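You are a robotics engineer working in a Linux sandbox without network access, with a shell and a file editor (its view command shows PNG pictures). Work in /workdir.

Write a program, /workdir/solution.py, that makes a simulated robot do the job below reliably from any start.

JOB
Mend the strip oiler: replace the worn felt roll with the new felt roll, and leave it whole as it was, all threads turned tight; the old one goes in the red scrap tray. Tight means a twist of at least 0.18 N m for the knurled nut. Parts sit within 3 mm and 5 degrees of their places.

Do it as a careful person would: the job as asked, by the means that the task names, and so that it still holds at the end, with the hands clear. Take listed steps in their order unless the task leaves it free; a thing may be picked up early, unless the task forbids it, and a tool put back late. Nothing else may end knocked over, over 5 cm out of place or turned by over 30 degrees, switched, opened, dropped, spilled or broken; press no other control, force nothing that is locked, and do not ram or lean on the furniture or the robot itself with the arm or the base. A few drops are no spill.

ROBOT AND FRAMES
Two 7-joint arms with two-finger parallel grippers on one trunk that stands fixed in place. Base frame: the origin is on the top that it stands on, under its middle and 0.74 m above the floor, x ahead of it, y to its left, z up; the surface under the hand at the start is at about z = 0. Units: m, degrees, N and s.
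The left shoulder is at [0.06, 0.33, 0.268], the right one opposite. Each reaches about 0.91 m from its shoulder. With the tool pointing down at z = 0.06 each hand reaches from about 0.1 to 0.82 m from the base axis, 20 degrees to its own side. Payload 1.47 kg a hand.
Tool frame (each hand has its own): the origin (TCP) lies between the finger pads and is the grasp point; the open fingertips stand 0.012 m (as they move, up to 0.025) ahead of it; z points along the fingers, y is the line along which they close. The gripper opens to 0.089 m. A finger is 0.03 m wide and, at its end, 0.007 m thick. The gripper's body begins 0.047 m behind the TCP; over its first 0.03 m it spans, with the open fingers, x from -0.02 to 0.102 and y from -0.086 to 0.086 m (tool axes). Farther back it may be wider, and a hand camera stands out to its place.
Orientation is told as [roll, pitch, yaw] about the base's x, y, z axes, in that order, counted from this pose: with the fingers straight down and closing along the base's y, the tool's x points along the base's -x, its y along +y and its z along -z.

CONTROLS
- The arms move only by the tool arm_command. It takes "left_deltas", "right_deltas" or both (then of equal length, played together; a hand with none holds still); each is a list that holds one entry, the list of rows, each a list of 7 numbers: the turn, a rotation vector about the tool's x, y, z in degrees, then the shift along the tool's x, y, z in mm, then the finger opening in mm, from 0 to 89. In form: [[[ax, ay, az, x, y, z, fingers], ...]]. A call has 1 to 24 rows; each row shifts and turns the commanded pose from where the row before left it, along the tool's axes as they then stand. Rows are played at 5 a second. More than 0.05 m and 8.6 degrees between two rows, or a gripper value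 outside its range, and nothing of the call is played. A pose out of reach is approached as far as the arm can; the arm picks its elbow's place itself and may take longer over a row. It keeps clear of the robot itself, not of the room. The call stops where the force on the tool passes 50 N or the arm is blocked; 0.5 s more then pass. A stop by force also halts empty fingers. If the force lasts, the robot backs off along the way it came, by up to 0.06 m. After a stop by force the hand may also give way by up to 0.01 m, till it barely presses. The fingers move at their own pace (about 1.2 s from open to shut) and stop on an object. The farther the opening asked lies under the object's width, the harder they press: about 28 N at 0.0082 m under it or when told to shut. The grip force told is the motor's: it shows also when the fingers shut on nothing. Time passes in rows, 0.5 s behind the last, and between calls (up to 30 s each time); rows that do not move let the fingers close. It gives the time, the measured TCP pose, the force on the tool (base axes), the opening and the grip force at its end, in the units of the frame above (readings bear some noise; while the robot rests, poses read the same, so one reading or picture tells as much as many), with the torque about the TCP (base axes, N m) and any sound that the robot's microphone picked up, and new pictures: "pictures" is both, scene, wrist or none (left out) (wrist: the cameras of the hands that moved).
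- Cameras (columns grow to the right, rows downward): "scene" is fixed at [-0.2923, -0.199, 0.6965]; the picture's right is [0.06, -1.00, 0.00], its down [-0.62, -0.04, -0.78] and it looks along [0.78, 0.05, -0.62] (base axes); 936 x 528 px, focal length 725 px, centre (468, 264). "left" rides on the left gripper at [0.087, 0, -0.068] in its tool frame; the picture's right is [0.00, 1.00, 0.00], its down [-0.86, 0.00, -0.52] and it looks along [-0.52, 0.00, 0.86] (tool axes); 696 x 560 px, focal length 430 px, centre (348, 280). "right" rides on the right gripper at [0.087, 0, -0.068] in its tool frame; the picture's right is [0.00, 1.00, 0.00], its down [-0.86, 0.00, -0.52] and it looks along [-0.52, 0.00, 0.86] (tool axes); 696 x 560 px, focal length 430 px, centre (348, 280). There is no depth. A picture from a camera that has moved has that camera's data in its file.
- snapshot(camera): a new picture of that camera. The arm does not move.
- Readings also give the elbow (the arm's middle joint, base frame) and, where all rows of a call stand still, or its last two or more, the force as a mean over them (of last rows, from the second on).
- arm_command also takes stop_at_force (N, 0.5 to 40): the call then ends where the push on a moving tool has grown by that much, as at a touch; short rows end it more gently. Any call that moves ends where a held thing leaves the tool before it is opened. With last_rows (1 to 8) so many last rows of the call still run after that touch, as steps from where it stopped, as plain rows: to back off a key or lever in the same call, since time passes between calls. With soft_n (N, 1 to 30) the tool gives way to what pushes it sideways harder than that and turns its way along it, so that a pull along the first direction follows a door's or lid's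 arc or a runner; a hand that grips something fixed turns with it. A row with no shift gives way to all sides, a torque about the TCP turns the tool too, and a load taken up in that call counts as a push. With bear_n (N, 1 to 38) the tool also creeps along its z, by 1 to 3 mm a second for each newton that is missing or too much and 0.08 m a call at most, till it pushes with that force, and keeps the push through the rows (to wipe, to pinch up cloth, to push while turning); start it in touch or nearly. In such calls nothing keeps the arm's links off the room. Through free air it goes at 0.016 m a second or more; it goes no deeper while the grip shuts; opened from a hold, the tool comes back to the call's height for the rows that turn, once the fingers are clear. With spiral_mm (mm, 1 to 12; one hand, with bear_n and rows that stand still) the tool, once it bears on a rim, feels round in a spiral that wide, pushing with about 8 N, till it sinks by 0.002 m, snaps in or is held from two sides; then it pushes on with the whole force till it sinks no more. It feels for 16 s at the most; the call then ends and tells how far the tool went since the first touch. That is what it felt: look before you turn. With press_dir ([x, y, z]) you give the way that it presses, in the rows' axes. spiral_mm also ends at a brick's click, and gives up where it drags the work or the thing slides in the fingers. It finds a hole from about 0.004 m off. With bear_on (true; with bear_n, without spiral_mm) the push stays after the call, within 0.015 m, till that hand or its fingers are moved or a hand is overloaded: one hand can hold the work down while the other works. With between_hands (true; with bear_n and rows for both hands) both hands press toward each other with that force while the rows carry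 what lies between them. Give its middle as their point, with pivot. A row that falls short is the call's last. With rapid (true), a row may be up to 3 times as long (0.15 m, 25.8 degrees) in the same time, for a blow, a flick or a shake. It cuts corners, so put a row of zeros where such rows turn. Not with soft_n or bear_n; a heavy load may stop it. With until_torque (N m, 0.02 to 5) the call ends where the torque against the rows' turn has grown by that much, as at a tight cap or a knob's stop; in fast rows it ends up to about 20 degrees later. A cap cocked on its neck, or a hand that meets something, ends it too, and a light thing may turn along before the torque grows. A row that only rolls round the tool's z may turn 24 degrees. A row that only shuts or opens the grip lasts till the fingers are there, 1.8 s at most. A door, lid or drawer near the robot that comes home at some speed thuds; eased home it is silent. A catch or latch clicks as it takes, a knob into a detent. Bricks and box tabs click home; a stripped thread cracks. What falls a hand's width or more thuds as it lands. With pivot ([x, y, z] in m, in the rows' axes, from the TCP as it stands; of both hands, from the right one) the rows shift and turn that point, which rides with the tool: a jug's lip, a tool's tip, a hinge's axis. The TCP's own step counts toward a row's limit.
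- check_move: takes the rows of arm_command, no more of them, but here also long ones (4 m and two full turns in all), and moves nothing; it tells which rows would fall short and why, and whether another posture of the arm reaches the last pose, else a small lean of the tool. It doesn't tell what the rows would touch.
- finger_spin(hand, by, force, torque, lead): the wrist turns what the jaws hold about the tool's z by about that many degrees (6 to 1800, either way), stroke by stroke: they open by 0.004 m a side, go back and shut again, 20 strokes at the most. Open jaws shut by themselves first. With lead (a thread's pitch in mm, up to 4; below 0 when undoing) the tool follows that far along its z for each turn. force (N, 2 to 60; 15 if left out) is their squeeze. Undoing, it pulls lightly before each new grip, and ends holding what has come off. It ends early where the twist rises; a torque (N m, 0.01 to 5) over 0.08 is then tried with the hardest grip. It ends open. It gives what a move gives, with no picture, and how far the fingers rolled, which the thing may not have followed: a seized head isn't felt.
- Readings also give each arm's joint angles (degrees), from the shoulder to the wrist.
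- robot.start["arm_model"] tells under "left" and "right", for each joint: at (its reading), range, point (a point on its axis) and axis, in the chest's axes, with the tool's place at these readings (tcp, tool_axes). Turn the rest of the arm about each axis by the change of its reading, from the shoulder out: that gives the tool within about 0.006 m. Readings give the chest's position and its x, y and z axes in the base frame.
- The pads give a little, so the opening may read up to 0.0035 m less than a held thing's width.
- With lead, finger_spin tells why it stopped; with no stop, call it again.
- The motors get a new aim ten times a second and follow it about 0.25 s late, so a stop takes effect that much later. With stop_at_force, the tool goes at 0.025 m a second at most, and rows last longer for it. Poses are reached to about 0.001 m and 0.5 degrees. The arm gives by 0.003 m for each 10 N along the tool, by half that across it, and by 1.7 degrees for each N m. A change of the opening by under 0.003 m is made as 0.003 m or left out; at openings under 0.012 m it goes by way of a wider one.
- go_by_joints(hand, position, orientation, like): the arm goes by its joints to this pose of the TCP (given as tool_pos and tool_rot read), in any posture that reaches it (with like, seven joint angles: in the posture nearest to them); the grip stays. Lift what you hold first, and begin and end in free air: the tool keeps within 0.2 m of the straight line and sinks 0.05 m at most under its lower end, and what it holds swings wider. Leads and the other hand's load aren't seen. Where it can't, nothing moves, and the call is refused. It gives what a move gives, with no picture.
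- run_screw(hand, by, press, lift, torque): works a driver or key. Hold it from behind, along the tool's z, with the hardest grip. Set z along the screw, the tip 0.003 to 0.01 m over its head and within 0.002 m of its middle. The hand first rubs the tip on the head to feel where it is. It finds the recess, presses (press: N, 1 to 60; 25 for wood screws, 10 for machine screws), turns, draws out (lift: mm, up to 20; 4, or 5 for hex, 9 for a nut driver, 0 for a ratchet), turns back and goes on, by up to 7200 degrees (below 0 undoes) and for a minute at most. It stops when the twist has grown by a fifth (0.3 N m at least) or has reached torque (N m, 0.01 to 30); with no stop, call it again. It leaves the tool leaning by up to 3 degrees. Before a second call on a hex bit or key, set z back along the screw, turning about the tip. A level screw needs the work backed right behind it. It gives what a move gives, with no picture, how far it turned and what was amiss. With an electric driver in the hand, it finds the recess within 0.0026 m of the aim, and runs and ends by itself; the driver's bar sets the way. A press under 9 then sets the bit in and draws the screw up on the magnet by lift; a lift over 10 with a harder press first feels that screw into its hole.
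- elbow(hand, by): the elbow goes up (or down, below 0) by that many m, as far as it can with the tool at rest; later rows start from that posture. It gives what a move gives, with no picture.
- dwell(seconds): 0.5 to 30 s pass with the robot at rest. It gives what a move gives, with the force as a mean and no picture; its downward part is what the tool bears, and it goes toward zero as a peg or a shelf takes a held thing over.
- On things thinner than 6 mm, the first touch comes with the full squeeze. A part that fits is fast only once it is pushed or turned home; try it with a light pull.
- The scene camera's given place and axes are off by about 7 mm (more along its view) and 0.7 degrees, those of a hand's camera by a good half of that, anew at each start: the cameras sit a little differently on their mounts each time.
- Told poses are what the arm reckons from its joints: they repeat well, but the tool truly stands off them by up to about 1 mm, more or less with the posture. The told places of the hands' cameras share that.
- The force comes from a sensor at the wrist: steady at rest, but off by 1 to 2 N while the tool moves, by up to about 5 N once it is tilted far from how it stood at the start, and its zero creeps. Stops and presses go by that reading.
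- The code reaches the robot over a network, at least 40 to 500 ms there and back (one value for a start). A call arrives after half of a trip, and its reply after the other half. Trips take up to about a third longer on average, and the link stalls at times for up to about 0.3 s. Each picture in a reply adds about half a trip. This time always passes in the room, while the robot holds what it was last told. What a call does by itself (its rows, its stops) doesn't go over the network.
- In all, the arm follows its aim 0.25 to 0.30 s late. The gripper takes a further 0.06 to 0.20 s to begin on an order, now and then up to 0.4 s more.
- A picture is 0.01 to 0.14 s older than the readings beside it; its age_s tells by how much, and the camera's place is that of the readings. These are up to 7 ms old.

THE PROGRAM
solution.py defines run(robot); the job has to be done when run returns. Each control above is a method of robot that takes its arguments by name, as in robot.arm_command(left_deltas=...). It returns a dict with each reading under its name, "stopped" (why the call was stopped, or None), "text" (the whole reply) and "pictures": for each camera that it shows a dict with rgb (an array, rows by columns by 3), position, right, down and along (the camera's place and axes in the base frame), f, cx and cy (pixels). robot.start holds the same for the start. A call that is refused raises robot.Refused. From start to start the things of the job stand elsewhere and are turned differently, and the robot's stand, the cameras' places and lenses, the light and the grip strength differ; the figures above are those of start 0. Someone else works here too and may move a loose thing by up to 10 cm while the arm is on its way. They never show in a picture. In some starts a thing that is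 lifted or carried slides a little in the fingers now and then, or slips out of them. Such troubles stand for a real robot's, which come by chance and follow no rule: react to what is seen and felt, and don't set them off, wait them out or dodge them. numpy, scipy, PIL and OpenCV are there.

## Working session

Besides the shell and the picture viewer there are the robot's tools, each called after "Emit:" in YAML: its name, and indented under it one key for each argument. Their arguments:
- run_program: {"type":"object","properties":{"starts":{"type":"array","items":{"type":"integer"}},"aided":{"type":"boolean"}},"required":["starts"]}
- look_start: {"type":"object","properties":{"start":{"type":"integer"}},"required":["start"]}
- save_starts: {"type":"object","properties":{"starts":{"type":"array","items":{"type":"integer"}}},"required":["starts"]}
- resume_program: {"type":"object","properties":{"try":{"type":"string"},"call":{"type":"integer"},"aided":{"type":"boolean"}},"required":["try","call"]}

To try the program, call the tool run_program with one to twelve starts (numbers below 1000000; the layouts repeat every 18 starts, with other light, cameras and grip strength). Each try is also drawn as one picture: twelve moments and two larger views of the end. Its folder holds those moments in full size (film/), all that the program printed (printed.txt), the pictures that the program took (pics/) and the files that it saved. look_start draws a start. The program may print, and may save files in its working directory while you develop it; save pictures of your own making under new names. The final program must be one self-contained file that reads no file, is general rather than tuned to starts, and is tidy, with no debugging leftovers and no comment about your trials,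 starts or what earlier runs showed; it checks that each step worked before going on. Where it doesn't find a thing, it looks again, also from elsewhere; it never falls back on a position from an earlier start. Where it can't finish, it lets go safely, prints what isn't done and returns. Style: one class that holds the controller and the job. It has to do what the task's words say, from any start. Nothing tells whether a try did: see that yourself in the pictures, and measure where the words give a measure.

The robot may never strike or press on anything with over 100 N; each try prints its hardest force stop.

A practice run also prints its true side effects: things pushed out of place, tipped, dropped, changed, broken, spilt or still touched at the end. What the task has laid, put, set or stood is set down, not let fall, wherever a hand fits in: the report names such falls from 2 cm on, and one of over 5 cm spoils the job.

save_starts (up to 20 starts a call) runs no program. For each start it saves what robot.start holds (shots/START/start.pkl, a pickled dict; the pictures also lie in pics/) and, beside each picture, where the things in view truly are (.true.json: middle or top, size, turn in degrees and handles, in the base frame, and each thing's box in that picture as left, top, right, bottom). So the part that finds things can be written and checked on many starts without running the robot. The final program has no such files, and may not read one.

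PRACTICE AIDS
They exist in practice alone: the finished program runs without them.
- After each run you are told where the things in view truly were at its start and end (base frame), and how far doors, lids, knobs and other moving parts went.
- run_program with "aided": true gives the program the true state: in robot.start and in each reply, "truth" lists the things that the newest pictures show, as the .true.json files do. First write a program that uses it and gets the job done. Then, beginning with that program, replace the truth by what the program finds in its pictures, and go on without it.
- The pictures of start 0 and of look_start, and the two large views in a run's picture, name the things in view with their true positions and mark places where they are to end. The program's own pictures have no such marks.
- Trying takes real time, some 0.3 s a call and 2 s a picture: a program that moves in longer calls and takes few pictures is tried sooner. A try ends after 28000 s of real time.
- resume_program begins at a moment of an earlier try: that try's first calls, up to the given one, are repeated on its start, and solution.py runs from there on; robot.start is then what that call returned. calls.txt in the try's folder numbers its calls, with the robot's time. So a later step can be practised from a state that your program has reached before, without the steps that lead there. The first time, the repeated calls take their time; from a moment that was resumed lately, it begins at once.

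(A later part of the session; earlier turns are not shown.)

```bash
cd /workdir/dev; cat src/p3_motion.py src/p3b_parts.py
```

```text
# ---------------------------------------------------------------------------------------------
# Paths
# ---------------------------------------------------------------------------------------------

ROW_TURN = 7.0


def part_way(start, goal, share):
    spin = Rotation.from_matrix(start[:3, :3].T @ goal[:3, :3]).as_rotvec()
    return shifted(start @ nudge((0, 0, 0), share * spin), share * (goal[:3, 3] - start[:3, 3]))


def line(start, goal, stride):
    """Poses from start (left out) straight to goal, turning the short way round."""
    count = int(max(1, np.ceil(distance(start, goal) / stride), np.ceil(turn_between(start, goal) / ROW_TURN)))
    return [part_way(start, goal, share) for share in np.arange(1, count + 1) / count]


def sweep(hand, start, start_turn, goal, bow, stride):
    """Poses from start (left out) to goal that keep the last joint off its ends.

    With bow 0 the way is straight; with bow 1 it goes round the shoulder.
    """
    shoulder, ends = SHOULDERS[hand] * [1, 1, 0], []
    for pose, turn in ((start, start_turn), (goal, wrist_turn(hand, goal))):
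        at, bearing = pose[:3, 3], bearing_of(hand, pose[:3, 3])
        ends.append(np.array([*at, np.hypot(*(at - shoulder)[:2]), bearing, bearing + turn,
                              *heading_and_lean(pose)[1]]))
    change = np.abs(ends[1] - ends[0])
    length = np.linalg.norm([change[2], change[3], max(ends[0][3], ends[1][3]) * np.radians(change[4])])
    count = int(max(1, np.ceil(length / stride),
                    np.ceil(np.hypot(change[5], np.degrees(np.linalg.norm(change[6:]))) / ROW_TURN)))
    poses = []
    for share in np.arange(1, count + 1) / count:
        x, y, z, radius, bearing, yaw, *lean = ends[0] + share * (ends[1] - ends[0])
        round_about = shoulder + apply(frame(yaw=bearing), [radius, 0, z])
        at = (1 - bow) * np.array([x, y, z]) + bow * round_about
        poses.append(frame(at, yaw) @ nudge((0, 0, 0), lean) @ DOWN)
    return poses


def arm_points(hand, tool, elbow=None):
    """Points along the middle of the forearm and, with the elbow given, of the upper arm too."""
    wrist, raised_elbow, _ = arm_posture(hand, tool)
    if elbow is None:
        return np.linspace(wrist, raised_elbow, 7)
    return np.vstack([np.linspace(wrist, elbow, 5), np.linspace(elbow, SHOULDERS[hand], 4)[1:]])


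@lru_cache(maxsize=None)
def hand_points(opening):
    """Points on the hand, and the room that each needs for the hand between them to stay clear."""
    points, room = [], []
    for solid in hand_shape(opening):
        spacing = float(np.clip(1.2 * solid.half.min(), 0.0045, 0.022))
        points.append(skin([solid], spacing)[0])
        room.append(np.full(len(points[-1]), max(0.5 * (spacing - 0.01), 0)))
    return np.vstack(points), np.concatenate(room)


def least_gap(solids, points, room, enough):
    """The least gap (up to enough) between the solids and points that need the given room."""
    least = enough
    for solid in solids:
        reach = np.abs(solid.pose[:3, :3]) @ solid.half + enough + room.max()
        near = np.all(np.abs(points - solid.pose[:3, 3]) < reach, axis=1)
        if near.any():
            least = min(least, float((gap_to([solid], points[near]) - room[near]).min()))
    return least


# ---------------------------------------------------------------------------------------------
# How things lie and how parts are gripped
# ---------------------------------------------------------------------------------------------

@lru_cache(maxsize=None)
def surface_of(name):
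    return skin(SHAPES[name], 0.004)[0]


def on_bench(name, pose):
    """The pose raised or lowered until the thing touches the bench."""
    return shifted(pose, -apply(pose, surface_of(name))[:, 2].min() * UP)


def tilt_of(name, pose):
    """How far a part is from lying as it does in the oiler."""
    return abs(90 - angle(pose[:3, 0], UP)) if name.endswith("roll") else angle(pose[:3, 2], UP)


# A way to lie on the bench: the pose, and the level cuts (paint, height) that show it.
Lie = namedtuple("Lie", "pose cuts")
LIES = {
    "leaflet": [Lie(frame(), [("paper", z) for z in (0.002, 0.03, 0.1, 0.2)])],
    "whole oiler": [Lie(frame(), [("warm", 0.098), ("warm", 0.125), ("green", 0.01)])],
    "tray": [Lie(frame(), [("red", 0.003), ("red", 0.02)])],
    "rest": [Lie(frame(), [("brown", 0.004)])],
    "new roll": [Lie(on_bench("new roll", frame()), [("white", 0.022)])],
    "worn roll": [Lie(on_bench("worn roll", frame()), [("dark", 0.022)])],
    "bridge": [Lie(on_bench("bridge", frame()), [("warm", 0.008), ("warm", 0.03)]),
               Lie(on_bench("bridge", frame(roll=99)), [("warm", 0.015), ("warm", 0.025)])],
    "nut": [Lie(on_bench("nut", frame(roll=roll)), [("warm", z)])
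            for roll, z in ((0, 0.012), (180, 0.007), (90, 0.013))],
}

# Each part is gripped across a cylinder. In mm: its width, the opening that lets it go, the places
# along its axis, how far the fingertips reach past such a place, how far aside of it the fingers'
# middle lies, and the openings to come at it with; the first of each is preferred.
Grip = namedtuple("Grip", "axis width release places depths asides openings")
ROLL_GRIP = Grip(0, 36, 44, (0, 8, -8, 14, -14), (10, 6), (0,), (52, 44))
GRIPS = {"nut": Grip(2, 26, 38, (2,), (6, 3, 0), (0, 9, -9), (38, 31)),
         "bridge": Grip(2, 28, 38, (25, 32), (14, 7), (0,), (46, 38)),
         "new roll": ROLL_GRIP, "worn roll": ROLL_GRIP}
Grasp = namedtuple("Grasp", "cost tool opening")


def grasps(name, pose):
    """Ways to take the part as it lies, cheapest first."""
    grip = GRIPS[name]
    axis = pose[:3, grip.axis]
    if abs(axis[2]) > 0.7:
        upward, stiffness = axis * np.sign(axis[2]), 30
        closings = [(0.3 * abs(np.sin(np.radians(spin))), turned(pose, axis, spin)[:3, 1])
                    for spin in range(0, 360, 15)]
    else:
        upward, stiffness = UP, 80
        closings = [(abs(lean) / 100, side * turned(frame(), axis, lean)[:3, :3] @ unit(np.cross(UP, axis)))
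                    for side in (-1, 1) for lean in (0, 8, -8, 16, -16, 25, -25)]
    found = []
    for (cost, closing), pitch in product(closings, (0, 10, -10, 20, -20, 32, -32, 45, -45)):
        along = unit(np.cross(closing, np.cross(closing, upward)))
        tool = np.eye(4)
        tool[:3, :3] = np.column_stack([np.cross(closing, along), closing, along])
        tool = turned(tool, closing, pitch)
        for place, depth, aside, opening in product(grip.places, grip.depths, grip.asides, grip.openings):
            at = pose[:3, 3] + (place * axis + tool[:3, :3] @ [aside, 0, depth - fingertip(grip.width)]) * MM
            strain = (abs(pitch) / stiffness + abs(place - grip.places[0]) / 70 + (grip.depths[0] - depth) / 25
                      + abs(aside) / 25 + (grip.openings[0] - opening) / 60)
            found.append(Grasp(cost + strain, shifted(tool, at), opening))
    return sorted(found, key=lambda grasp: grasp.cost)


def squared_up(name, in_tool):
    """A part's pose in the tool, with a round part spun about its axis to hang straight."""
    if name == "bridge":
        return in_tool
    axis = in_tool[:3, GRIPS[name].axis]
    if name == "nut":
        across = unit(np.cross(axis, np.cross(DOWN[:3, 1], axis)))
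        axes = np.cross(across, axis), across, axis
    else:
        axis = -axis * np.sign(axis[0])
        across = unit(np.cross(DOWN[:3, 2], axis))
        axes = axis, across, np.cross(axis, across)
    squared = in_tool.copy()
    squared[:3, :3] = np.column_stack(axes)
    return squared


def setting_down(name, in_tool):
    """The pose in which a part held like this can be set on the bench, or None.

    It is upright or near enough to settle so; failing that, on its side; failing that, upside down.
    """
    hand = apply(inverse(in_tool), hand_points(GRIPS[name].width)[0])
    for tilt, side in product((0, 10, 20, 28, 100, 110, 180, 165), (1, -1)):
        pose = on_bench(name, turned(frame(), in_tool[1, :3], side * tilt))
        if apply(pose, hand)[:, 2].min() > 0.002:
            return pose
    return None


def look_alikes(name, pose):
    """The pose and, for the nut, the one upside down that has nearly the same outline."""
    return [pose, pose @ frame((0, 0, 0.005), roll=180)] if name == "nut" else [pose]


def same_way_round(name, pose, last):
    """The bridge looks the same from both ends: of its two poses, the one nearer to the last."""
    return min([pose, pose @ frame(yaw=180)] if name == "bridge" else [pose],
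               key=lambda variant: turn_between(variant, last))


def backed(tool, length):
    return tool @ frame((0, 0, -length))
```

```bash
cd /workdir/dev; cat src/p4_ctrl.py
```

```text
# ---------------------------------------------------------------------------------------------
# The controller and the job
# ---------------------------------------------------------------------------------------------

HANDS = ("right", "left")
OTHER = {"left": "right", "right": "left"}
OUTWARD = {"left": 1, "right": -1}
WIDE_OPEN = 89
HIGH = 0.41
HOVER = 0.045
WORK_AREA = ((0.0, 0.85), (-0.65, 0.6))
STATIONS = ((0.27, 0.2, 0), (0.42, 0.22, -90), (0.5, 0.1, -175))
SPARE_STATIONS = ((0.3, 0.3, 60), (0.52, 0.28, -40), (0.33, 0.08, -130))
TOUCH = 4.0             # N
PITCH = 1.25            # mm a turn, of the stud's thread
THREAD = 0.0077         # m, from the nut's first catch down to its seat
TIGHT = 0.18            # N m
ROUND_NUT = grasps("nut", frame())[0].tool      # the tool's pose for turning the nut, in the nut's axes

Step = namedtuple("Step", "part purpose words")
STEPS = (Step("nut", "bench", "take off the nut"),
         Step("bridge", "bench", "take off the bridge"),
         Step("worn roll", "tray", "put the worn roll in the scrap tray"),
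         Step("new roll", "seat", "fit the new roll"),
         Step("bridge", "seat", "put the bridge back"),
         Step("nut", "seat", "screw the nut on tight"))


class OilerMender:
    """Sees, moves and does the job; steps that go wrong raise RuntimeError and are tried anew."""

    def __init__(self, robot):
        self.robot = robot
        self.now = dict(robot.start)
        self.opening = dict.fromkeys(HANDS, WIDE_OPEN)
        self.aim = {hand: self.tool(hand) for hand in HANDS}    # the commanded poses
        self.mount = dict.fromkeys(HANDS, np.eye(4))
        self.oiler_for = {}     # the oiler's pose as each calibrated hand reckons it
        self.where = {}         # poses of the things that are in no hand
        self.seated = set()     # parts that sit in the oiler
        self.hand = None        # the working hand
        self.held = None        # name of the part in that hand
        self.in_tool = None     # its pose in the tool's frame
        self.nut_tight = False  # whether the nut has been tightened anew
        self.spoilt_spots = []  # solids where a part could not be set down on the bench
        self.blocked = []       # tool poses on the way to which the fingers met something
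        self.wide_views = []

    # ---- readings and plain moves -----------------------------------------------------------

    def call(self, control, **arguments):
        try:
            reply = getattr(self.robot, control)(**arguments)
        except self.robot.Refused as refusal:
            raise RuntimeError(f"the robot refused a move ({refusal})") from refusal
        self.now.update(reply)
        return reply

    def tool(self, hand):
        roll, pitch, yaw = self.now[f"{hand}_tool_rot"]
        return frame(self.now[f"{hand}_tool_pos"], yaw, pitch, roll) @ DOWN

    def width(self, hand):
        return self.now[f"{hand}_grip_width"] / MM

    def turn_now(self, hand):
        """The wrist's turn, on the same side of the last joint's gap as the joint itself."""
        turn = wrist_turn(hand, self.tool(hand))
        by_joint = 180 + OUTWARD[hand] * self.now[f"{hand}_joint angles"][6]
        return turn + 360 * round((by_joint - turn) / 360)

    def rows(self, hand, poses):
        steps = [inverse(last) @ pose for last, pose in zip([self.aim[hand], *poses], poses)]
        return [[*np.degrees(Rotation.from_matrix(step[:3, :3]).as_rotvec()).tolist(),
                 *(step[:3, 3] / MM).tolist(), float(self.opening[hand])] for step in steps]

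    def play(self, hand, poses, **options):
        """Take the tool through the poses; gives why it was stopped, or None."""
        for first in range(0, len(poses), 24):
            some = poses[first:first + 24]
            reply = self.call("arm_command", **{f"{hand}_deltas": [self.rows(hand, some)]}, **options)
            # Rows count from the commanded pose, which the readings show only with some scatter.
            tool = self.tool(hand)
            astray = reply["stopped"] or distance(tool, some[-1]) > 0.002 or turn_between(tool, some[-1]) > 1.2
            self.aim[hand] = tool if astray else part_way(some[-1], tool, 0.35)
            self.check_hold()
            if reply["stopped"]:
                return reply["stopped"]
        return None

    def use(self, control, hand, **arguments):
        """Call a control that moves the arm in a way of its own."""
        reply = self.call(control, hand=hand, **arguments)
        self.aim[hand] = self.tool(hand)
        return reply

    def check_hold(self):
        if self.held and self.width(self.hand) < GRIPS[self.held].width - 6:
            name, self.held = self.held, None
            self.where[name] = self.tool(self.hand) @ self.in_tool
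            raise RuntimeError(f"the {name} slipped out of the fingers")

    def follow(self, hand, poses, **options):
        """Like play, but the last pose has to be reached."""
        stopped = self.play(hand, poses, **options)
        if distance(self.tool(hand), poses[-1]) > 0.006 or turn_between(self.tool(hand), poses[-1]) > 3:
            raise RuntimeError(f"the {hand} hand fell short ({stopped or 'out of reach'})")

    def slide(self, hand, goal, stride=0.03, **options):
        self.follow(hand, line(self.tool(hand), goal, stride), **options)

    def settle(self, goal):
        """Take out what is left of the working hand's way to goal."""
        for _ in range(3):
            tool = self.tool(self.hand)
            if distance(tool, goal) < 0.0007 and turn_between(tool, goal) < 0.5:
                break
            self.slide(self.hand, goal)

    def feel_toward(self, goal, stride=0.002):
        """Move gently toward goal; tells whether a touch ended the move."""
        return bool(self.play(self.hand, line(self.tool(self.hand), goal, stride), stop_at_force=TOUCH))

    def fingers(self, hand, opening):
        self.opening[hand] = opening
        self.call("arm_command", **{f"{hand}_deltas": [[[0, 0, 0, 0, 0, 0, float(opening)]]]})

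    # ---- keeping clear ----------------------------------------------------------------------

    def things(self, but=()):
        return [solid for name, pose in self.where.items() if name not in but
                for solid in placed(SHAPES[name], pose)]

    def room_round(self, name, pose):
        """The gap between the part at this pose and the other things."""
        return float(gap_to(self.things(but=[name]), apply(pose, surface_of(name))).min())

    def load(self, hand):
        return placed(SHAPES[self.held], self.in_tool) if self.held and hand == self.hand else []

    def arm_solids(self, hand):
        tool, cube = self.tool(hand), block("robot", (-55, 55), (-55, 55), (-55, 55))
        links = arm_points(hand, tool, np.array(self.now[f"{hand}_elbow"]))
        return placed(hand_shape(self.width(hand)), tool) + [cube._replace(pose=frame(at)) for at in links]

    def clearance(self, hand, poses, opening, solids, load=(), enough=0.03):
        """The least gap to the solids that the hand, its forearm and a load in the tool keep."""
        points, room = hand_points(round(opening))
        if load:
            carried = skin(load, 0.008)[0]
            points, room = np.vstack([points, carried]), np.concatenate([room, np.zeros(len(carried))])
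        points = np.vstack([apply(pose, points) for pose in poses])
        room = np.tile(room, len(poses))
        forearm = np.vstack([arm_points(hand, pose) for pose in poses])
        # With the tool far from upright, the forearm's place is less sure.
        girth = [0.055 if angle(pose[:3, 2], -UP) < 40 else 0.1 for pose in poses]
        return min(3 * float(points[:, 2].min()) - 0.004,
                   least_gap(solids + TRUNK, points, room, enough),
                   least_gap(solids + TRUNK[:3], forearm, np.repeat(girth, len(forearm) // len(poses)), enough))

    def route(self, hand, goal, other_arm=True):
        """A clear way to goal with little climbing, as legs: up or down, across, and up or down."""
        start, solids = self.tool(hand), self.things() + (self.arm_solids(OTHER[hand]) if other_arm else [])

        def gap(poses):
            return self.clearance(hand, poses, self.width(hand), solids, self.load(hand))

        needs = (min(0.015, gap([start]) - 0.003), 0.015, min(0.015, gap([goal]) - 0.003))
        least_ease = min(0.0, reach_ease(hand, start) - 0.1, reach_ease(hand, goal) - 0.1)
        floor = max(start[2, 3], goal[2, 3], 0.1)
        heights = {floor, 0.13, 0.16, 0.19, 0.23, 0.28, 0.34, HIGH} if self.seated or self.oiler_for else {HIGH}
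        for height in sorted(heights, key=lambda z: (z < floor, abs(z - floor))):
            over_start, over_goal = (shifted(pose, (height - pose[2, 3]) * UP) for pose in (start, goal))
            for bow in (0, 1):
                legs = [line(start, over_start, 0.03) if abs(height - start[2, 3]) > 0.002 else [],
                        sweep(hand, over_start, self.turn_now(hand), over_goal, bow, 0.03),
                        line(over_goal, goal, 0.03) if abs(height - goal[2, 3]) > 0.002 else []]
                if all(reach_ease(hand, pose) > least_ease for leg in legs for pose in leg) and all(
                        gap(leg) >= need for leg, need in zip(legs, needs) if leg):
                    return [leg for leg in legs if leg]
        return None

    def in_reach(self, hand, poses):
        """Ask the robot whether the arm can follow these poses."""
        some = poses[::-max(1, int(np.ceil(len(poses) / 24)))][::-1]
        return "fall short" not in self.call("check_move", **{f"{hand}_deltas": [self.rows(hand, some)]})["text"]

    def travel(self, hand, goal, onward=()):
        """Go to goal if a clear way leads there and the arm can go on from it; tells whether it did."""
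        def usable_route():
            legs = self.route(hand, goal)
            return legs if legs and self.in_reach(hand, [*sum(legs, []), *onward]) else None

        legs = usable_route()
        if not legs and self.route(hand, goal, other_arm=False) and self.stand_aside(OTHER[hand], far=True):
            legs = usable_route()
        return self.go_along(hand, legs)

    def go_along(self, hand, legs):
        """Follow a route, if there is one, and keep the elbow up on the way; tells whether there was."""
        for leg in legs or ():
            stretch = 12 if all(angle(pose[:3, 2], -UP) < 12 for pose in leg) else 5
            for first in range(0, len(leg), stretch):
                self.follow(hand, leg[first:first + stretch])
                if self.now[f"{hand}_elbow"][2] < arm_posture(hand, self.tool(hand))[1][2] - 0.025:
                    self.use("elbow", hand, by=0.3)
                    self.check_hold()
        return bool(legs)

    def stand_aside(self, hand, far=False):
        """Raise an idle hand and draw it back to its own side; tells whether it moved."""
        bearing = OUTWARD[hand] * (75 if far else 25)
        at = SHOULDERS[hand] * [1, 1, 0] + apply(frame(yaw=bearing), [0.4 if far else 0.36, 0, HIGH])
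        now = self.tool(hand)[:3, 3]
        if np.linalg.norm(now - at) < 0.02 or (now[2] > HIGH - 0.02 and OUTWARD[hand] * bearing_of(hand, now) > 70):
            return False
        turn = float(np.clip(self.turn_now(hand), 60, 300))
        return self.go_along(hand, self.route(hand, hanging(at, bearing + turn)))

    def work_with(self, hand):
        self.stand_aside(OTHER[hand])
        self.hand = hand
        if hand not in self.oiler_for:
            self.calibrate()
        self.reckon_from(self.oiler_for[hand])

    def seat_of(self, name):
        return self.where["oiler"] @ SEATS[name]

    def at_seat(self, name, pose):
        """Whether a part at this pose sits in its seat or rests right over it."""
        x, y, z = (inverse(self.seat_of(name)) @ pose)[:3, 3]
        return np.hypot(x, y) < 0.006 and -0.003 < z < 0.026

    def reckon_from(self, oiler):
        self.where.update({name: oiler @ SEATS[name] for name in self.seated}, oiler=oiler)

    # ---- looking ----------------------------------------------------------------------------

    def look(self, hand):
        picture = self.call("snapshot", camera=hand)["pictures"][hand]
        self.check_hold()
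        near = placed(self.load(hand) + hand_shape(self.width(hand))[6:], self.tool(hand))
        return make_view(hand, picture, self.mount[hand], near + self.arm_solids(OTHER[hand]) + TRUNK)

    def look_past_fingers(self, hand):
        if self.opening[hand] != WIDE_OPEN and not self.load(hand):
            self.fingers(hand, WIDE_OPEN)
        return self.look(hand)

    def look_around(self, target, turns, span, stagger=0.0):
        """Views of target from about span away at about these turns of the working wrist."""
        hand, views, solids = self.hand, [], self.things()
        for turn in sorted(turns, reverse=self.turn_now(hand) > np.mean(turns)):
            stagger = -stagger
            for farther, aside in product((0, 0.04, 0.08, 0.13, 0.2), (0, 20, -20, 40, -40)):
                tool = hanging((0, 0, 0), bearing_of(hand, target) + turn + aside)
                tool[:3, 3] = target - apply(tool, CAMERA_AT + (span + farther) * CAMERA_ALONG + [0, stagger, 0])
                if (ease_of(hand, tool) > 0.15 and self.clearance(hand, [tool], WIDE_OPEN, solids) > 0.025
                        and self.travel(hand, tool)):
                    views.append(self.look_past_fingers(hand))
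                    break
        return views

    def survey(self, stations):
        """Wide views of the bench from high up; stations are (x, y, yaw) as for the left hand."""
        views = []
        for hand in HANDS:
            self.stand_aside(OTHER[hand])
            for x, y, yaw in stations:
                if self.travel(hand, hanging((x, OUTWARD[hand] * y, HIGH), OUTWARD[hand] * yaw)):
                    views.append(self.look_past_fingers(hand))
        return views

    def search(self, name, views, area=WORK_AREA, least=0.45):
        """The pose on the bench at which the thing fits the views best, or None."""
        shape, others = SHAPES[name], self.things(but=[name])
        masks = [uncovered(view, others) for view in views]
        cell = float(np.clip(max(solid.half.max() for solid in shape) / 15, 0.003, 0.01))
        best, best_merit = None, 0.0
        for lie in LIES[name] if views else ():
            for score, pose in likely_poses(shape, lie, views, masks, area, cell, 4):
                result = fit(shape, pose, views, others, reaches=(30, 14, 7))
                merit = score * result.support * result.count / (result.count + 60)
                if result.support > least and merit > best_merit:
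                    best, best_merit = result.pose, merit
        return best

    def discover(self, name, least):
        """Find a thing in the wide views, taking more of them if need be."""
        pose = self.search(name, self.wide_views, least=least)
        if pose is None and len(self.wide_views) <= 2 * len(STATIONS):
            self.wide_views += self.survey(SPARE_STATIONS)
            if self.hand:
                self.work_with(self.hand)
            pose = self.search(name, self.wide_views, least=least)
        return pose

    def calibrate(self):
        """Fit the working hand's camera mount and the oiler's exact pose to views from all sides."""
        hand, oiler, first = self.hand, self.where["oiler"], not self.oiler_for
        shape = OILER + [solid for name in self.seated - {"worn roll"} for solid in placed(SHAPES[name], SEATS[name])]
        others = self.things(but=["oiler", *self.seated])
        views = [view for view in self.wide_views if view.hand == hand and first]
        for turns in ((50, 135, 225, 310), (90, 180, 270)):
            views += self.look_around(apply(oiler, [0, 0, 0.08]), turns, 0.22, stagger=0.035)
            # The oiler is nearly the same from both ends, so the first hand tries both ways round.
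            fits = [fit(shape, oiler @ frame(yaw=yaw), views, others, STANDING if first else SHIFTING,
                        (30, 16, 8, 4, 3), with_mount=True) for yaw in ((0, 180) if first else (0,)) if views]
            result, mount = max(fits, key=lambda pair: pair[0].support, default=(NO_FIT, None))
            if result.support > 0.65 and result.count > 300:
                self.oiler_for[hand] = result.pose
                self.remount(hand, mount)
                return
        raise RuntimeError(f"the {hand} hand's camera cannot make out the oiler")

    def remount(self, hand, mount):
        self.mount[hand] = mount
        self.wide_views = [view._replace(pose=view.told @ mount) if view.hand == hand else view
                           for view in self.wide_views]

    def find_things(self, attempt):
        self.wide_views = self.survey(STATIONS + SPARE_STATIONS if attempt else STATIONS)
        self.where, self.seated, self.oiler_for = {}, set(), {}
        leaflet = self.discover("leaflet", 0.25)
        if leaflet is not None:
            self.where["leaflet"] = leaflet
        oiler = self.discover("whole oiler", 0.3)
        if oiler is None:
            raise RuntimeError("the oiler is not to be seen")
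        self.seated = {"nut", "bridge", "worn roll"}
        self.reckon_from(oiler)
        self.work_with(self.hands_for(apply(oiler, [0, 0, 0.08]))[0])
        far_views = [view for view in self.wide_views if view.hand != self.hand]
        if far_views:
            self.remount(OTHER[self.hand], fit(SHAPES["whole oiler"], self.where["oiler"], far_views, [], FIXED,
                                               (16, 8, 4, 3), with_mount=True)[1])
        if leaflet is not None:
            result = fit(LEAFLET, leaflet, self.wide_views, self.things(but=["leaflet"]), reaches=(14, 7, 5))
            self.where["leaflet"] = leaflet if result.pose is None else result.pose
        for name in ("tray", "rest", "new roll"):
            pose = self.discover(name, 0.45)
            if pose is not None:
                self.where[name] = pose
            elif name != "rest":
                raise RuntimeError(f"the {name} is not to be seen")
        return True

    @staticmethod
    def hands_for(point):
        """Both hands, the one that reaches the point better first."""
        return sorted(HANDS, key=lambda hand: np.linalg.norm(point - SHOULDERS[hand])
                      - min(0.6, ease_of(hand, hanging(point, bearing_of(hand, point) + 180))))

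    def at_rest(self, name, pose):
        """Whether a thing at this pose lies on something, neither sunk into it nor afloat."""
        gap = min(self.room_round(name, pose), pose[2, 3] - on_bench(name, pose)[2, 3])
        return abs(gap) < 0.0025 or name in SEATS and self.at_seat(name, pose) and tilt_of(name, pose) < 30

    def fits_from(self, name, guesses, views):
        """(merit, pose) for the poses near the guesses that the views bear out."""
        shape, others, found = SHAPES[name], self.things(but=[name]), []
        for guess, freedom in product(guesses, (STANDING, FREE)):
            for variant in look_alikes(name, guess):
                result = fit(shape, variant, views, others, freedom)
                if result.support > 0.6 and result.count > 15:
                    doubt = 0.1 * (freedom is FREE) + 0.15 * (not self.at_rest(name, result.pose))
                    found.append(((result.support - doubt) * result.count / (result.count + 10), result.pose))
        return found

    def recognise(self, name, views, area):
        """A loose thing's pose: as it was, on the bench, over its seat or tumbled anyhow; or None."""
        if not views:
            return None
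        guesses = [pose for pose in (self.where[name], self.search(name, views, area)) if pose is not None]
        if name in SEATS:
            guesses += [shifted(self.seat_of(name), rise * UP) for rise in (0, 0.008, 0.016, 0.024)]
        found = [(0.0, None), *self.fits_from(name, guesses, views)]
        if name in SEATS and max(merit for merit, _ in found) < 0.68:
            tumbled = tumbled_poses(SHAPES[name], views, self.things(but=[name]), area, 6)
            found += self.fits_from(name, tumbled, views)
        return max(found, key=lambda pair: pair[0])[1]

    def locate(self, name):
        """Look closely for a loose thing where it was last known to be, then everywhere."""
        last, surveys = self.where[name], [STATIONS, SPARE_STATIONS]
        for turns in [(90, 180, 270), *[(50, 135, 225, 310)] * 4]:
            at = self.where[name][:3, 3] * [1, 1, 0] + 0.02 * UP
            on_oiler = gap_to(placed(OILER, self.where["oiler"]), at) < 0.02
            views = self.look_around(at + 0.04 * on_oiler * UP, turns, 0.26)
            pose = self.recognise(name, views, [(mid - 0.18, mid + 0.18) for mid in at[:2]])
            if pose is not None:
                self.where[name] = same_way_round(name, pose, last)
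                if np.linalg.norm(pose[:2, 3] - at[:2]) < 0.03:
                    return
            elif surveys:
                hand, pose = self.hand, self.recognise(name, self.survey(surveys.pop(0)), WORK_AREA)
                if pose is not None:
                    self.where[name] = pose
                    hand = hand if self.held else self.hands_for(pose[:3, 3])[0]
                self.work_with(hand)
            else:
                break
        raise RuntimeError(f"the {name} is not to be seen")

    def is_there(self, name, within):
        """Whether a new picture shows the thing where it is taken to be."""
        pose = self.where[name]
        result = fit(SHAPES[name], pose, [self.look(self.hand)], self.things(but=[name]), reaches=(14, 7, 5))
        return result.support > 0.4 and distance(result.pose, pose) < within
```

```bash
cd /workdir/dev; cat src/p5_job.py src/p6_run.py
```

```text
    # ---- planning how to take and put -------------------------------------------------------

    def places_for(self, name, in_tool, purpose):
        """Poses at which the part may be let go, the preferred ones first."""
        if purpose == "seat":
            seat = shifted(self.seat_of(name), (name == "nut") * THREAD * UP)
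            yaws = {"bridge": (0,), "nut": range(0, 360, 45)}.get(name, (0, 180))
            return [seat @ frame(yaw=yaw) for yaw in yaws]
        if purpose == "tray":
            return [self.where["tray"] @ frame((0, 0, 0.022), yaw) for yaw in range(0, 360, 30)]
        lie = setting_down(name, in_tool)
        return [frame(spot, yaw_of(self.where["oiler"]) + yaw) @ lie for spot in self.parking_spots(name)
                for yaw in (0, 180, 90, 270) if lie is not None]

    def parking_spots(self, name):
        """Spots of bare bench near the oiler, away from everything else and easy for the hand."""
        oiler, hand = self.where["oiler"], self.hand
        cells = grid([(centre - 0.36, centre + 0.36) for centre in oiler[:2, 3]], 0.02)
        masks = [uncovered(view, self.things(but=["new roll"])) for view in self.wide_views]
        bare = paint_at(self.wide_views, masks, "bench", cells).mean(0).filled(0).astype(np.float32)
        solids = self.things(but=[name]) + self.spoilt_spots + TRUNK
        room = np.minimum(*(gap_to(solids, cells + z * UP) for z in (0.01, 0.08)))
        room -= np.hypot(*SHAPES[name][0].half[:2])
        usable = (cv2.blur(bare, (5, 5)) > 0.6) & (room > 0.03)
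        spots, room = cells[usable], room[usable]
        ease = np.array([ease_of(hand, hanging(spot + 0.03 * UP, bearing_of(hand, spot) + 180)) for spot in spots])
        apart = np.linalg.norm((spots - SHOULDERS[OTHER[hand]])[:, :2], axis=1)
        cost = (np.linalg.norm(spots - oiler[:3, 3], axis=1) - 2 * np.minimum(room, 0.075) - 0.3 * ease
                - 2 * np.minimum(apart, 0.36))
        chosen = []
        for spot in spots[np.argsort(cost)]:
            if len(chosen) < 6 and all(np.linalg.norm(spot - other) > 0.035 for other in chosen):
                chosen.append(spot)
        return chosen

    def lane_merit(self, hand, tool, opening, solids, load=()):
        """How well the hand fits at this pose and on its ways in and out: up to 1.3, or None."""
        lengths = np.linspace(0, HOVER, 4)[1:]
        back, up = [backed(tool, length) for length in lengths], [shifted(tool, length * UP) for length in lengths]
        ease, gap = min(ease_of(hand, pose) for pose in (tool, back[-1], up[-1])), 0.008
        for poses, carried in (([tool], ()), (back, ()), (up, load)):
            if min(ease, gap) > 0:
                gap = self.clearance(hand, poses, opening, solids, carried, enough=gap)
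        return gap / 0.008 + 0.3 * ease if min(ease, gap) > 0 else None

    def putting_poses(self, hand, name, in_tool, purpose):
        """(merit, place) for each place at which the hand can put the part, best first."""
        solids, opening, found = self.things(but=[name]), GRIPS[name].release, []
        for rank, place in enumerate(self.places_for(name, in_tool, purpose)):
            merit = self.lane_merit(hand, place @ inverse(in_tool), opening, solids)
            if merit is not None:
                found.append((merit - 0.002 * rank, place))
        return sorted(found, key=lambda pair: -pair[0])

    def putting_cost(self, hand, name, in_tool, purpose):
        """How awkward a part held like this would be to put, or None if it could not be."""
        if purpose != "bench":
            puts = self.putting_poses(hand, name, in_tool, purpose)
            return max(0.0, 1 - puts[0][0]) if puts else None
        lie = setting_down(name, in_tool)
        if lie is None:
            return None
        rights_it = tilt_of(name, lie) < max(30, tilt_of(name, self.where[name]) - 45)
        return min(tilt_of(name, lie), 40) / 60 if rights_it else 2.5

    def taking_poses(self, hand, name, purpose):
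        """(merit, grasp) for the best ways to take the part that also let the hand put it."""
        pose, solids, found = self.where[name], self.things(but=[name]), []
        for grasp in grasps(name, pose):
            if len(found) >= 5 and found[4][0] > 1.2 - grasp.cost:
                break
            if any(distance(grasp.tool, tool) < 0.005 and turn_between(grasp.tool, tool) < 6 for tool in self.blocked):
                continue
            in_tool = inverse(grasp.tool) @ pose
            load = placed(SHAPES[name], in_tool)
            merit = self.lane_merit(hand, grasp.tool, grasp.opening, solids, () if self.at_seat(name, pose) else load)
            if merit is None or len(found) >= 5 and found[4][0] > merit - grasp.cost:
                continue
            cost = self.putting_cost(hand, name, squared_up(name, in_tool), purpose)
            if cost is not None and gap_to(load, hand_points(grasp.opening)[0]).min() > 0.001:
                found = sorted([*found, (merit - cost - grasp.cost, grasp)], key=lambda pair: -pair[0])
        return found

    # ---- taking -----------------------------------------------------------------------------

    def approach(self, name, purpose):
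        """Bring the open fingers of the better hand over the part; gives the grasp, or None."""
        @lru_cache(maxsize=None)
        def plan(hand):
            return self.taking_poses(hand, name, purpose)

        def merit(hand):
            return plan(hand)[0][0] if plan(hand) else -np.inf

        hands = [self.hand, OTHER[self.hand]]
        if merit(hands[0]) < 0.5 and merit(hands[1]) > merit(hands[0]) + 0.25:
            hands.reverse()
        for hand in filter(plan, hands):
            if hand != self.hand:
                self.work_with(hand)
                if name not in self.seated:
                    self.locate(name)
                plan.cache_clear()
            for _, grasp in plan(hand):
                if self.opening[hand] != grasp.opening:
                    self.fingers(hand, grasp.opening)
                if self.travel(hand, backed(grasp.tool, HOVER), [grasp.tool, shifted(grasp.tool, HOVER * UP)]):
                    return grasp
        return None

    def take(self, name, grasp):
        """Close in on the part, free it, grip it and lift it."""
        hand, at_seat = self.hand, self.at_seat(name, self.where[name])
        if not at_seat and not self.is_there(name, 0.003):
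            raise RuntimeError(f"the {name} has moved")
        self.settle(backed(grasp.tool, HOVER))
        if not self.feel_toward(grasp.tool, 0.003):
            self.settle(grasp.tool)
        elif distance(self.tool(hand), grasp.tool) > 0.004:
            self.blocked.append(grasp.tool)
            raise RuntimeError(f"the fingers met something on their way to the {name}")
        self.seated.discard(name)
        if at_seat and name == "nut":
            self.unscrew()
        self.fingers(hand, 0)
        if abs(self.width(hand) - GRIPS[name].width + 1) > 4:
            raise RuntimeError(f"the fingers missed the {name}")
        self.held, self.in_tool = name, squared_up(name, inverse(self.tool(hand)) @ self.where.pop(name))
        self.slide(hand, shifted(self.tool(hand), HOVER * UP), 0.006, stop_at_force=15)
        self.see_in_hand()

    def see_in_hand(self):
        """Correct the held part's pose in the tool if the camera shows that it has slid."""
        if self.held == "worn roll":
            return
        tool, view, shape = self.tool(self.hand), self.look(self.hand), SHAPES[self.held]
        view = view._replace(robot=view.robot[len(shape):])
        best = Fit(tool @ self.in_tool, 0.45 if self.held == "new roll" else 0.66, 0)
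        for slip in (0, 0.006, 0.012, 0.018):
            result = fit(shape, shifted(tool @ self.in_tool, -slip * UP), [view], self.things(),
                         (0.005, 0.001, 0.005, 1, 5, 2), (20, 10, 5, 3), tool[:3, :3])
            if result.count > 20 and result.support > best.support + 0.1 * (best.count > 0):
                best = result
        seen = inverse(tool) @ best.pose
        if distance(seen, self.in_tool) > 0.002 or turn_between(seen, self.in_tool) > 3.5:
            self.in_tool = squared_up(self.held, seen)

    # ---- putting ----------------------------------------------------------------------------

    def carry(self, purpose):
        """Bring the held part over a place for it; gives that place."""
        hand, name = self.hand, self.held
        for _, place in self.putting_poses(hand, name, self.in_tool, purpose):
            goal = place @ inverse(self.in_tool)
            if self.travel(hand, shifted(goal, HOVER * UP), [goal, backed(goal, HOVER)]):
                return place
        raise RuntimeError(f"the {hand} hand finds no way to put the {name} down")

    def press_down(self, rows, **options):
        """Bear lightly straight down for so many rows, giving way as the options say."""
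        self.play(self.hand, [self.aim[self.hand]] * rows, bear_n=5,
                  press_dir=(-self.tool(self.hand)[2, :3]).tolist(), **options)

    def lower(self, place, purpose):
        """Set the held part down by touch; tells whether it came to rest as low as it should."""
        goal = place @ inverse(self.in_tool)

        def height():
            return self.tool(self.hand)[2, 3] - goal[2, 3]

        self.settle(shifted(goal, HOVER * UP))
        if not self.feel_toward(shifted(goal, -0.01 * UP), 0.0022):
            return False
        if purpose != "seat":
            return height() < (0.024 if self.held == "worn roll" else 0.008)
        tolerance = {"new roll": 0.005, "bridge": 0.0028, "nut": 0.004}[self.held]
        for attempt in range(4):
            if height() < tolerance:
                break
            if attempt:
                self.press_down(3, spiral_mm=4)
            self.press_down(20, soft_n=2)
        return -0.003 < height() < tolerance

    def put(self, purpose):
        """Carry the held part to its place, set it down, let it go and see that it stays."""
        hand, name = self.hand, self.held
        place = self.carry(purpose)
        if purpose == "tray" and not self.is_there("tray", 0.008):
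            self.locate("tray")
            place = self.carry(purpose)
        self.see_in_hand()
        if not self.lower(place, purpose):
            if purpose == "bench":
                self.spoilt_spots += placed([rod("trim", 15, (0, 30))], frame(place[:3, 3] * [1, 1, 0]))
            raise RuntimeError(f"the {name} did not come to rest in its place")
        self.held, self.where[name] = None, place
        self.fingers(hand, GRIPS[name].release)
        on_stud = name == "nut" and purpose == "seat"
        if on_stud:
            self.screw_on()
        self.draw_back()
        if on_stud or not self.is_there(name, 0.003):
            self.locate(name)
        if purpose == "tray" and not self.is_there("tray", 0.008):
            self.locate("tray")
            self.locate(name)

    def draw_back(self):
        """Take the working hand off the work: up with a part in it, else open and straight back."""
        hand, tool = self.hand, self.tool(self.hand)
        if not self.held and self.opening[hand] == 0:
            self.fingers(hand, min(max(self.width(hand) + 10, 38), WIDE_OPEN))
        if tool[2, 3] < 0.17:
            self.play(hand, line(tool, shifted(tool, HOVER * UP) if self.held else backed(tool, HOVER), 0.01))

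    # ---- the nut ----------------------------------------------------------------------------

    def spin_nut(self, way, torque):
        """Set the open fingers square round the nut and turn it on (1) or off (-1); gives why that stopped."""
        hand, seat = self.hand, self.seat_of("nut")
        rise = self.where["nut"][2, 3] - seat[2, 3]
        self.settle(hanging(apply(seat, ROUND_NUT[:3, 3] + rise * UP), heading_and_lean(self.tool(hand))[0]))
        reply = self.use("finger_spin", hand, by=way * 1800, lead=way * PITCH, force=30, torque=torque)
        rise -= reply.get("fingers rolled", 0) / 360 * PITCH * MM
        self.where["nut"] = shifted(seat, np.clip(rise, 0, THREAD) * UP)
        if self.width(hand) < GRIPS["nut"].width - 6:
            self.fingers(hand, self.opening[hand])
            raise RuntimeError("the fingers lost the nut")
        return reply["stopped"] or ""

    def unscrew(self):
        self.nut_tight = False
        for _ in range(8):
            if "come off" in self.spin_nut(-1, torque=0.8):
                self.where["nut"] = self.tool(self.hand) @ inverse(ROUND_NUT)
                return
        raise RuntimeError("the nut does not come off")

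    def screw_on(self):
        for _ in range(8):
            if self.spin_nut(1, torque=1.6 * TIGHT) and self.twist_borne() > 1.15 * TIGHT:
                self.nut_tight = True
                return
        raise RuntimeError("the nut does not get tight")

    def twist_borne(self):
        """Turn the nut on in small steps with the hardest grip; gives the most twist that it bears."""
        hand = self.hand
        zero, most = self.now[f"{hand}_moment"][2], 0.0
        self.fingers(hand, 0)
        for _ in range(8):
            self.play(hand, [self.aim[hand] @ frame(yaw=1.2)])
            most = max(most, self.now[f"{hand}_moment"][2] - zero)
            if most > 1.4 * TIGHT:
                break
        self.fingers(hand, GRIPS["nut"].release)
        return most

    # ---- the job ----------------------------------------------------------------------------

    def is_done(self, name, purpose):
        """Whether the part, as last seen, lies where it should; one that sits in its seat is noted."""
        pose = self.where[name]
        if (distance(pose, self.seat_of(name)) < 0.0028 and tilt_of(name, pose) < 4.5
                and (name != "nut" or self.nut_tight)):
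            self.seated.add(name)
            self.reckon_from(self.where["oiler"])
        if purpose == "seat" or name in self.seated:
            return purpose == "seat" and name in self.seated
        if purpose == "tray":
            return bool(np.all(np.abs((inverse(self.where["tray"]) @ pose)[:3, 3]) < (0.06, 0.04, 0.029)))
        return tilt_of(name, pose) < 10 and self.room_round(name, pose) > 0.02

    def move(self, name, purpose, attempt):
        """One attempt at getting a part to its seat, the tray or the bench; tells whether it is there."""
        if self.held:
            self.put(purpose if attempt % 2 else "bench")
            return self.is_done(name, purpose)
        if name not in self.seated:
            self.locate(name)
            if self.is_done(name, purpose):
                return True
        # A part that cannot go straight to its place is first set down where it is easier to take.
        for goal in dict.fromkeys([purpose if tilt_of(name, self.where[name]) < 40 else "bench", "bench"]):
            grasp = self.approach(name, goal)
            if grasp:
                self.take(name, grasp)
                self.put(goal)
                return self.is_done(name, purpose)
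        raise RuntimeError(f"neither hand can get at the {name}")

    def persist(self, attempts, step, *arguments):
        """Repeat a step until it tells that it has worked."""
        for attempt in range(attempts):
            try:
                if attempt and self.hand:
                    self.draw_back()
                if step(*arguments, attempt):
                    return True
            except RuntimeError as trouble:
                print(f"Trouble: {trouble}.")
        return False

    def clear_away(self, attempt):
        """Set down whatever is still held and take the working hand out of the way."""
        if self.held and attempt < 2:
            self.put("bench")
        elif self.held:
            tool = self.tool(self.hand)
            self.feel_toward(shifted(tool, -tool[2, 3] * UP))
            self.where[self.held], self.held = self.tool(self.hand) @ self.in_tool, None
        if self.hand:
            self.draw_back()
            self.stand_aside(self.hand)
        return True

    def mend(self):
        left = list(STEPS)
        if self.persist(2, self.find_things):
            while left and self.persist(16, self.move, left[0].part, left[0].purpose):
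                left.pop(0)
        self.persist(4, self.clear_away)
        print("Not done: " + "; ".join(step.words for step in left) + "." if left else "The oiler is mended.")


def run(robot):
    OilerMender(robot).mend()
```

```bash
cd /workdir/dev; cat devlib.py devrun.py st.py t22.py ed.py sum.sh slips.py
```

```text
# ======== development harness (not part of the final program) ========
import pickle, traceback, time
def true_poses(things):
    P = {}
    t = {x['name']: x for x in things}
    for k, n in (('tray', 'red scrap tray'), ('rest', 'roll rest'), ('leaflet', 'leaflet')):
        if n in t: P[k] = frame((*t[n]['centre'][:2], 0), t[n]['yaw'])
    for k, n in (('new roll', 'new felt roll'), ('worn roll', 'worn felt roll'), ('nut', 'knurled nut')):
        if n in t: P[k] = frame(t[n]['centre'], t[n]['yaw'])
    if 'oiler bridge' in t: P['bridge'] = frame(np.array(t['oiler bridge']['centre']) - [0, 0, .019], t['oiler bridge']['yaw'])
    return P

LOG = open('log.txt', 'w')
def log(*a): print(*a, file=LOG, flush=True)

class Dev(OilerMender):
    def __init__(s, robot):
        s.truth = {}; s.raw = {}; s.nview = 0; s.ncall = 0
        super().__init__(robot)
        s.note_truth(robot.start)
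    def note_truth(s, r):
        for t in r.get('truth') or []:
            o = s.raw.get(t['name'])
            if o and 'centre' in t and t['name'] != {'nut': 'knurled nut', 'bridge': 'oiler bridge', 'new roll': 'new felt roll', 'worn roll': 'worn felt roll'}.get(s.held) and np.linalg.norm(np.array(t['centre']) - o['centre']) > .003:
                log('      TRUTH', t['name'], t['centre'], t['yaw'], t['tilt'])
            s.raw[t['name']] = t
        s.truth.update(true_poses(r.get('truth') or []))
    def call(s, control, **a):
        r = super().call(control, **a); s.note_truth(r); s.ncall += 1
        h = a.get('hand') or a.get('camera') or ('left' if 'left_deltas' in a else 'right')
        n = s.now; rows = a.get(h + '_deltas')
        opt = {k: v for k, v in a.items() if not k.endswith('deltas') and k not in ('hand', 'camera')}
        extra = {k: v for k, v in r.items() if not k.startswith(('left', 'right', 'chest')) and k not in ('text', 'pictures', 'truth', 'time_s', 'stopped')}
        if control == 'check_move':
            if 'fall short' in r['text']: log('   check', r['text'][:200])
        elif control != 'snapshot':
            log(f"   .{s.ncall} t{n['time_s']} {control[:6]} {h[0]} n{len(rows[0]) if rows else ''} {opt or ''}", n[h + '_tool_pos'], n[h + '_tool_rot'], 'F', n[h + '_ft_force'], 'M', n[h + '_moment'], 'w', n[h + '_grip_width'], n[h + '_finger_force'], 'q', [round(q) for q in n[h + '_joint angles']], str(r.get('stopped') or '')[:130], extra or '')
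        return r
    def look(s, hand):
        v = super().look(hand); s.nview += 1
        pickle.dump(dict(hand=hand, picture=s.now['pictures'][hand], mount=s.mount[hand], robot=[tuple(x) for x in v.robot], tool=s.tool(hand), width=s.width(hand), truth=dict(s.raw), where=dict(s.where), held=s.held, in_tool=s.in_tool, call=s.ncall), open(f'view{s.nview:03d}.pkl', 'wb'))
        log(f'   .{s.ncall} view {s.nview}')
        if s.held:
            t = s.raw.get({'nut': 'knurled nut', 'bridge': 'oiler bridge', 'new roll': 'new felt roll', 'worn roll': 'worn felt roll'}[s.held])
            if t:
                c = apply(s.tool(hand) @ s.in_tool, [0, 0, .019 if s.held == 'bridge' else 0])
                log('      HELD', s.held, 'true-model in tool', (s.tool(hand)[:3, :3].T @ (np.array(t['centre']) - c) * 1e3).round(1), 'tilt', t['tilt'], 'model tilt', round(angle((s.tool(hand) @ s.in_tool)[:3, 2], UP), 1))
        return v

_fit = fit
def fit(shape, pose, views, others, *a, **k):
    r = _fit(shape, pose, views, others, *a, **k)
    f = r[0] if k.get('with_mount') else r
    name = next((n for n, x in SHAPES.items() if x is shape), 'assembly')
    if f.pose is not None:
        log(f'      fit {name} v{len(views)} sup {f.support:.2f} n{f.count} at', (f.pose[:3, 3] * 1e3).round(1), f'yaw {yaw_of(f.pose):.1f} moved', ((f.pose[:3, 3] - pose[:3, 3]) * 1e3).round(1), np.degrees(Rotation.from_matrix(f.pose[:3, :3] @ pose[:3, :3].T).as_rotvec()).round(1))
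    else:
        log(f'      fit {name} none')
    return r
def _wrap(name):
    f = getattr(OilerMender, name)
    def g(s, *a, **k):
        log('>>', name, *[x for x in a if isinstance(x, (str, int, float))])
        before = s.in_tool; t0 = time.process_time()
        try: r = f(s, *a, **k)
        except RuntimeError as e:
            if not hasattr(e, 'seen'): log('!!', e); e.seen = 1
            raise
        if name == 'see_in_hand' and s.in_tool is not before: log('   SLID', s.held, ((s.in_tool - before)[:3, 3] * 1e3).round(1), round(turn_between(before, s.in_tool), 1))
        if name == 'twist_borne': log('   TWIST', round(r, 2))
        if name == 'lower': log('   HEIGHT', s.held, a[1], r, round((s.tool(s.hand) - a[0] @ inverse(s.in_tool))[2, 3] * 1e3, 1))
        if name in ('is_there', 'is_done') and not r: log('   NOT', name, a[0])
        if name == 'taking_poses': log('   PLAN', a[0], [(round(m, 2), round(g.cost, 2)) for m, g in r[:2]], round(time.process_time() - t0, 1), 's')
        if name == 'locate':
            t = s.raw.get(NAMES.get(a[0])); p = s.where[a[0]]
            if t: log('   LOCATED', a[0], 'err', ((apply(p, [0, 0, .019 * (a[0] == 'bridge')]) - t['centre']) * 1e3).round(1), 'tilt', round(tilt_of(a[0], p)), t['tilt'])
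        return r
    setattr(Dev, name, g)
NAMES = {'nut': 'knurled nut', 'bridge': 'oiler bridge', 'new roll': 'new felt roll', 'worn roll': 'worn felt roll', 'tray': 'red scrap tray'}
for _n in ('move', 'take', 'put', 'locate', 'calibrate', 'unscrew', 'screw_on', 'survey', 'see_in_hand', 'twist_borne', 'lower', 'is_there', 'is_done', 'taking_poses', 'press_down', 'clear_away', 'find_things'):
    _wrap(_n)

def run(robot):
    m = Dev(robot)
    try:
        m.mend()
    finally:
        pickle.dump({k: v for k, v in m.__dict__.items() if k not in ('robot', 'wide_views')}, open('state.pkl', 'wb'))
exec(open('core.py').read()); import pickle,time,sys,glob,re
exec(open('off.py').read().split('\n',2)[2])
class R: pass
class U(pickle.Unpickler):
    def find_class(s,m,n): return globals()[n] if n in('Solid','View') else super().find_class(m,n)
def restore(run):
    f=glob.glob(f'/workdir/runs/{run}*')[0]
    r=R(); r.start=pickle.load(open('/workdir/shots/0/start.pkl','rb'))
    m=OilerMender(r); m.__dict__.update(pickle.load(open(f+'/state.pkl','rb')))
    m.wide_views=[]
    for k in range(1,7):
        d=pickle.load(open(f'{f}/view{k:03d}.pkl','rb')); m.wide_views.append(loadview(f'{f}/view{k:03d}.pkl',m.mount[d['hand']])[0])
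    return m,f
# replay the locate calls of a run:  t22.py run [only-after-slip]
exec(open('st.py').read())
def blocks(run):
    out=[]; cur=None; prev=''
    for l in open(f'/workdir/runs/{run}/log.txt'):
        if l.startswith('!!'): prev=l
        if l.startswith('>> locate'): cur=[l[10:].strip(),[],'slipped' in prev]; out.append(cur); prev=''; fitted=False
        elif cur and ' view ' in l:
            if fitted: cur=[cur[0],[],cur[2]]; out.append(cur); fitted=False
            cur[1].append(int(l.split()[-1]))
        elif cur and l.startswith('      fit'): fitted=True
        elif l.startswith('>>'): cur=None
    return [b for b in out if b[1]]
def replay(run,name,ks):
    r=R(); r.start=pickle.load(open('/workdir/shots/0/start.pkl','rb')); m=OilerMender(r)
    V=[loadview(f'/workdir/runs/{run}/view{k:03d}.pkl') for k in ks]; m.where=dict(V[0][1]['where'])
    at=m.where[name][:3,3]; return m,[v for v,d in V],[(x-.18,x+.18) for x in at[:2]]
def show(name,p): return 'None' if p is None else f'{(p[:3,3]*1e3).round(1)} axis {p[:3,GRIPS[name].axis].round(2)}'
if __name__=='__main__':
  for run in sys.argv[1:]:
    for name,ks,slip in blocks(run):
        if name=='tray': continue
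        m,V,area=replay(run,name,ks); t0=time.time()
        p=m.recognise(name,V,area); t1=time.time()
        F=m.fits_from(name,tumbled_poses(SHAPES[name],V,m.things(but=[name]),area,6),V); F.sort(key=lambda x:-x[0])
        me=max([x for x,_ in m.fits_from(name,[p],V)],default=0) if p is not None else 0
        print(run[:3],run[9:],name,ks[0],'S'*slip,show(name,p),f'{me:.2f} {t1-t0:.1f}s | T',f'{F[0][0]:.2f} '+show(name,F[0][1]) if F else None,f'{time.time()-t1:.1f}s')
def sub(f, a, b):
    f='/workdir/dev/src/'+f
    s=open(f).read(); assert s.count(a)==1,(f,a,s.count(a)); open(f,'w').write(s.replace(a,b))
def between(f, a, b, new):
    f='/workdir/dev/src/'+f
    s=open(f).read(); assert s.count(a)==1,(f,a,s.count(a)); i=s.index(a); j=s.index(b,i+1) if b else len(s); open(f,'w').write(s[:i]+new+s[j:])
for d in $(ls -d /workdir/runs/$1_start* | sort -V); do echo "== $(basename $d) $(grep -c ' view ' $d/log.txt) views: $(tail -1 $d/printed.txt | cut -c1-40)"; grep -E "^!!|>> press_down|>> survey|TWIST|SLID|HEIGHT.*False|NOT|>> calibrate" $d/log.txt | tail -n +3 | cut -c1-100 | sed 's/^ *//' | paste -sd'|' | cut -c1-900; done
import glob,re,sys
for f in sorted(glob.glob('/workdir/runs/0[1-9]*_start*/log.txt'), key=lambda f:(int(f.split('start')[1].split('/')[0]),f)):
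    out=[]; t=0; t0=None
    for l in open(f):
        m=re.search(r'^   \.\d+ t([\d.]+)',l)
        if m:
            if "'stop_at_force': 15" in l: t0=t; out.append(name[0].upper() if name!='new roll' else 'R')
            t=float(m.group(1))
        if l.startswith('>> take'): name=l[8:].strip()
        if 'slipped out' in l and l.startswith('!!') and out: out[-1]+=f'(out {t-t0:.0f}s)'
        if 'SLID' in l and out and '[' in l:
            z=float(re.search(r'\[(.*)\]',l).group(1).split()[2])
            if abs(z)>2.4: out[-1]+=f'({z:.0f})'
    if out and (len(sys.argv)<2 or f[14:17]>=sys.argv[1]): print(f[14:-8],' '.join(out))
```

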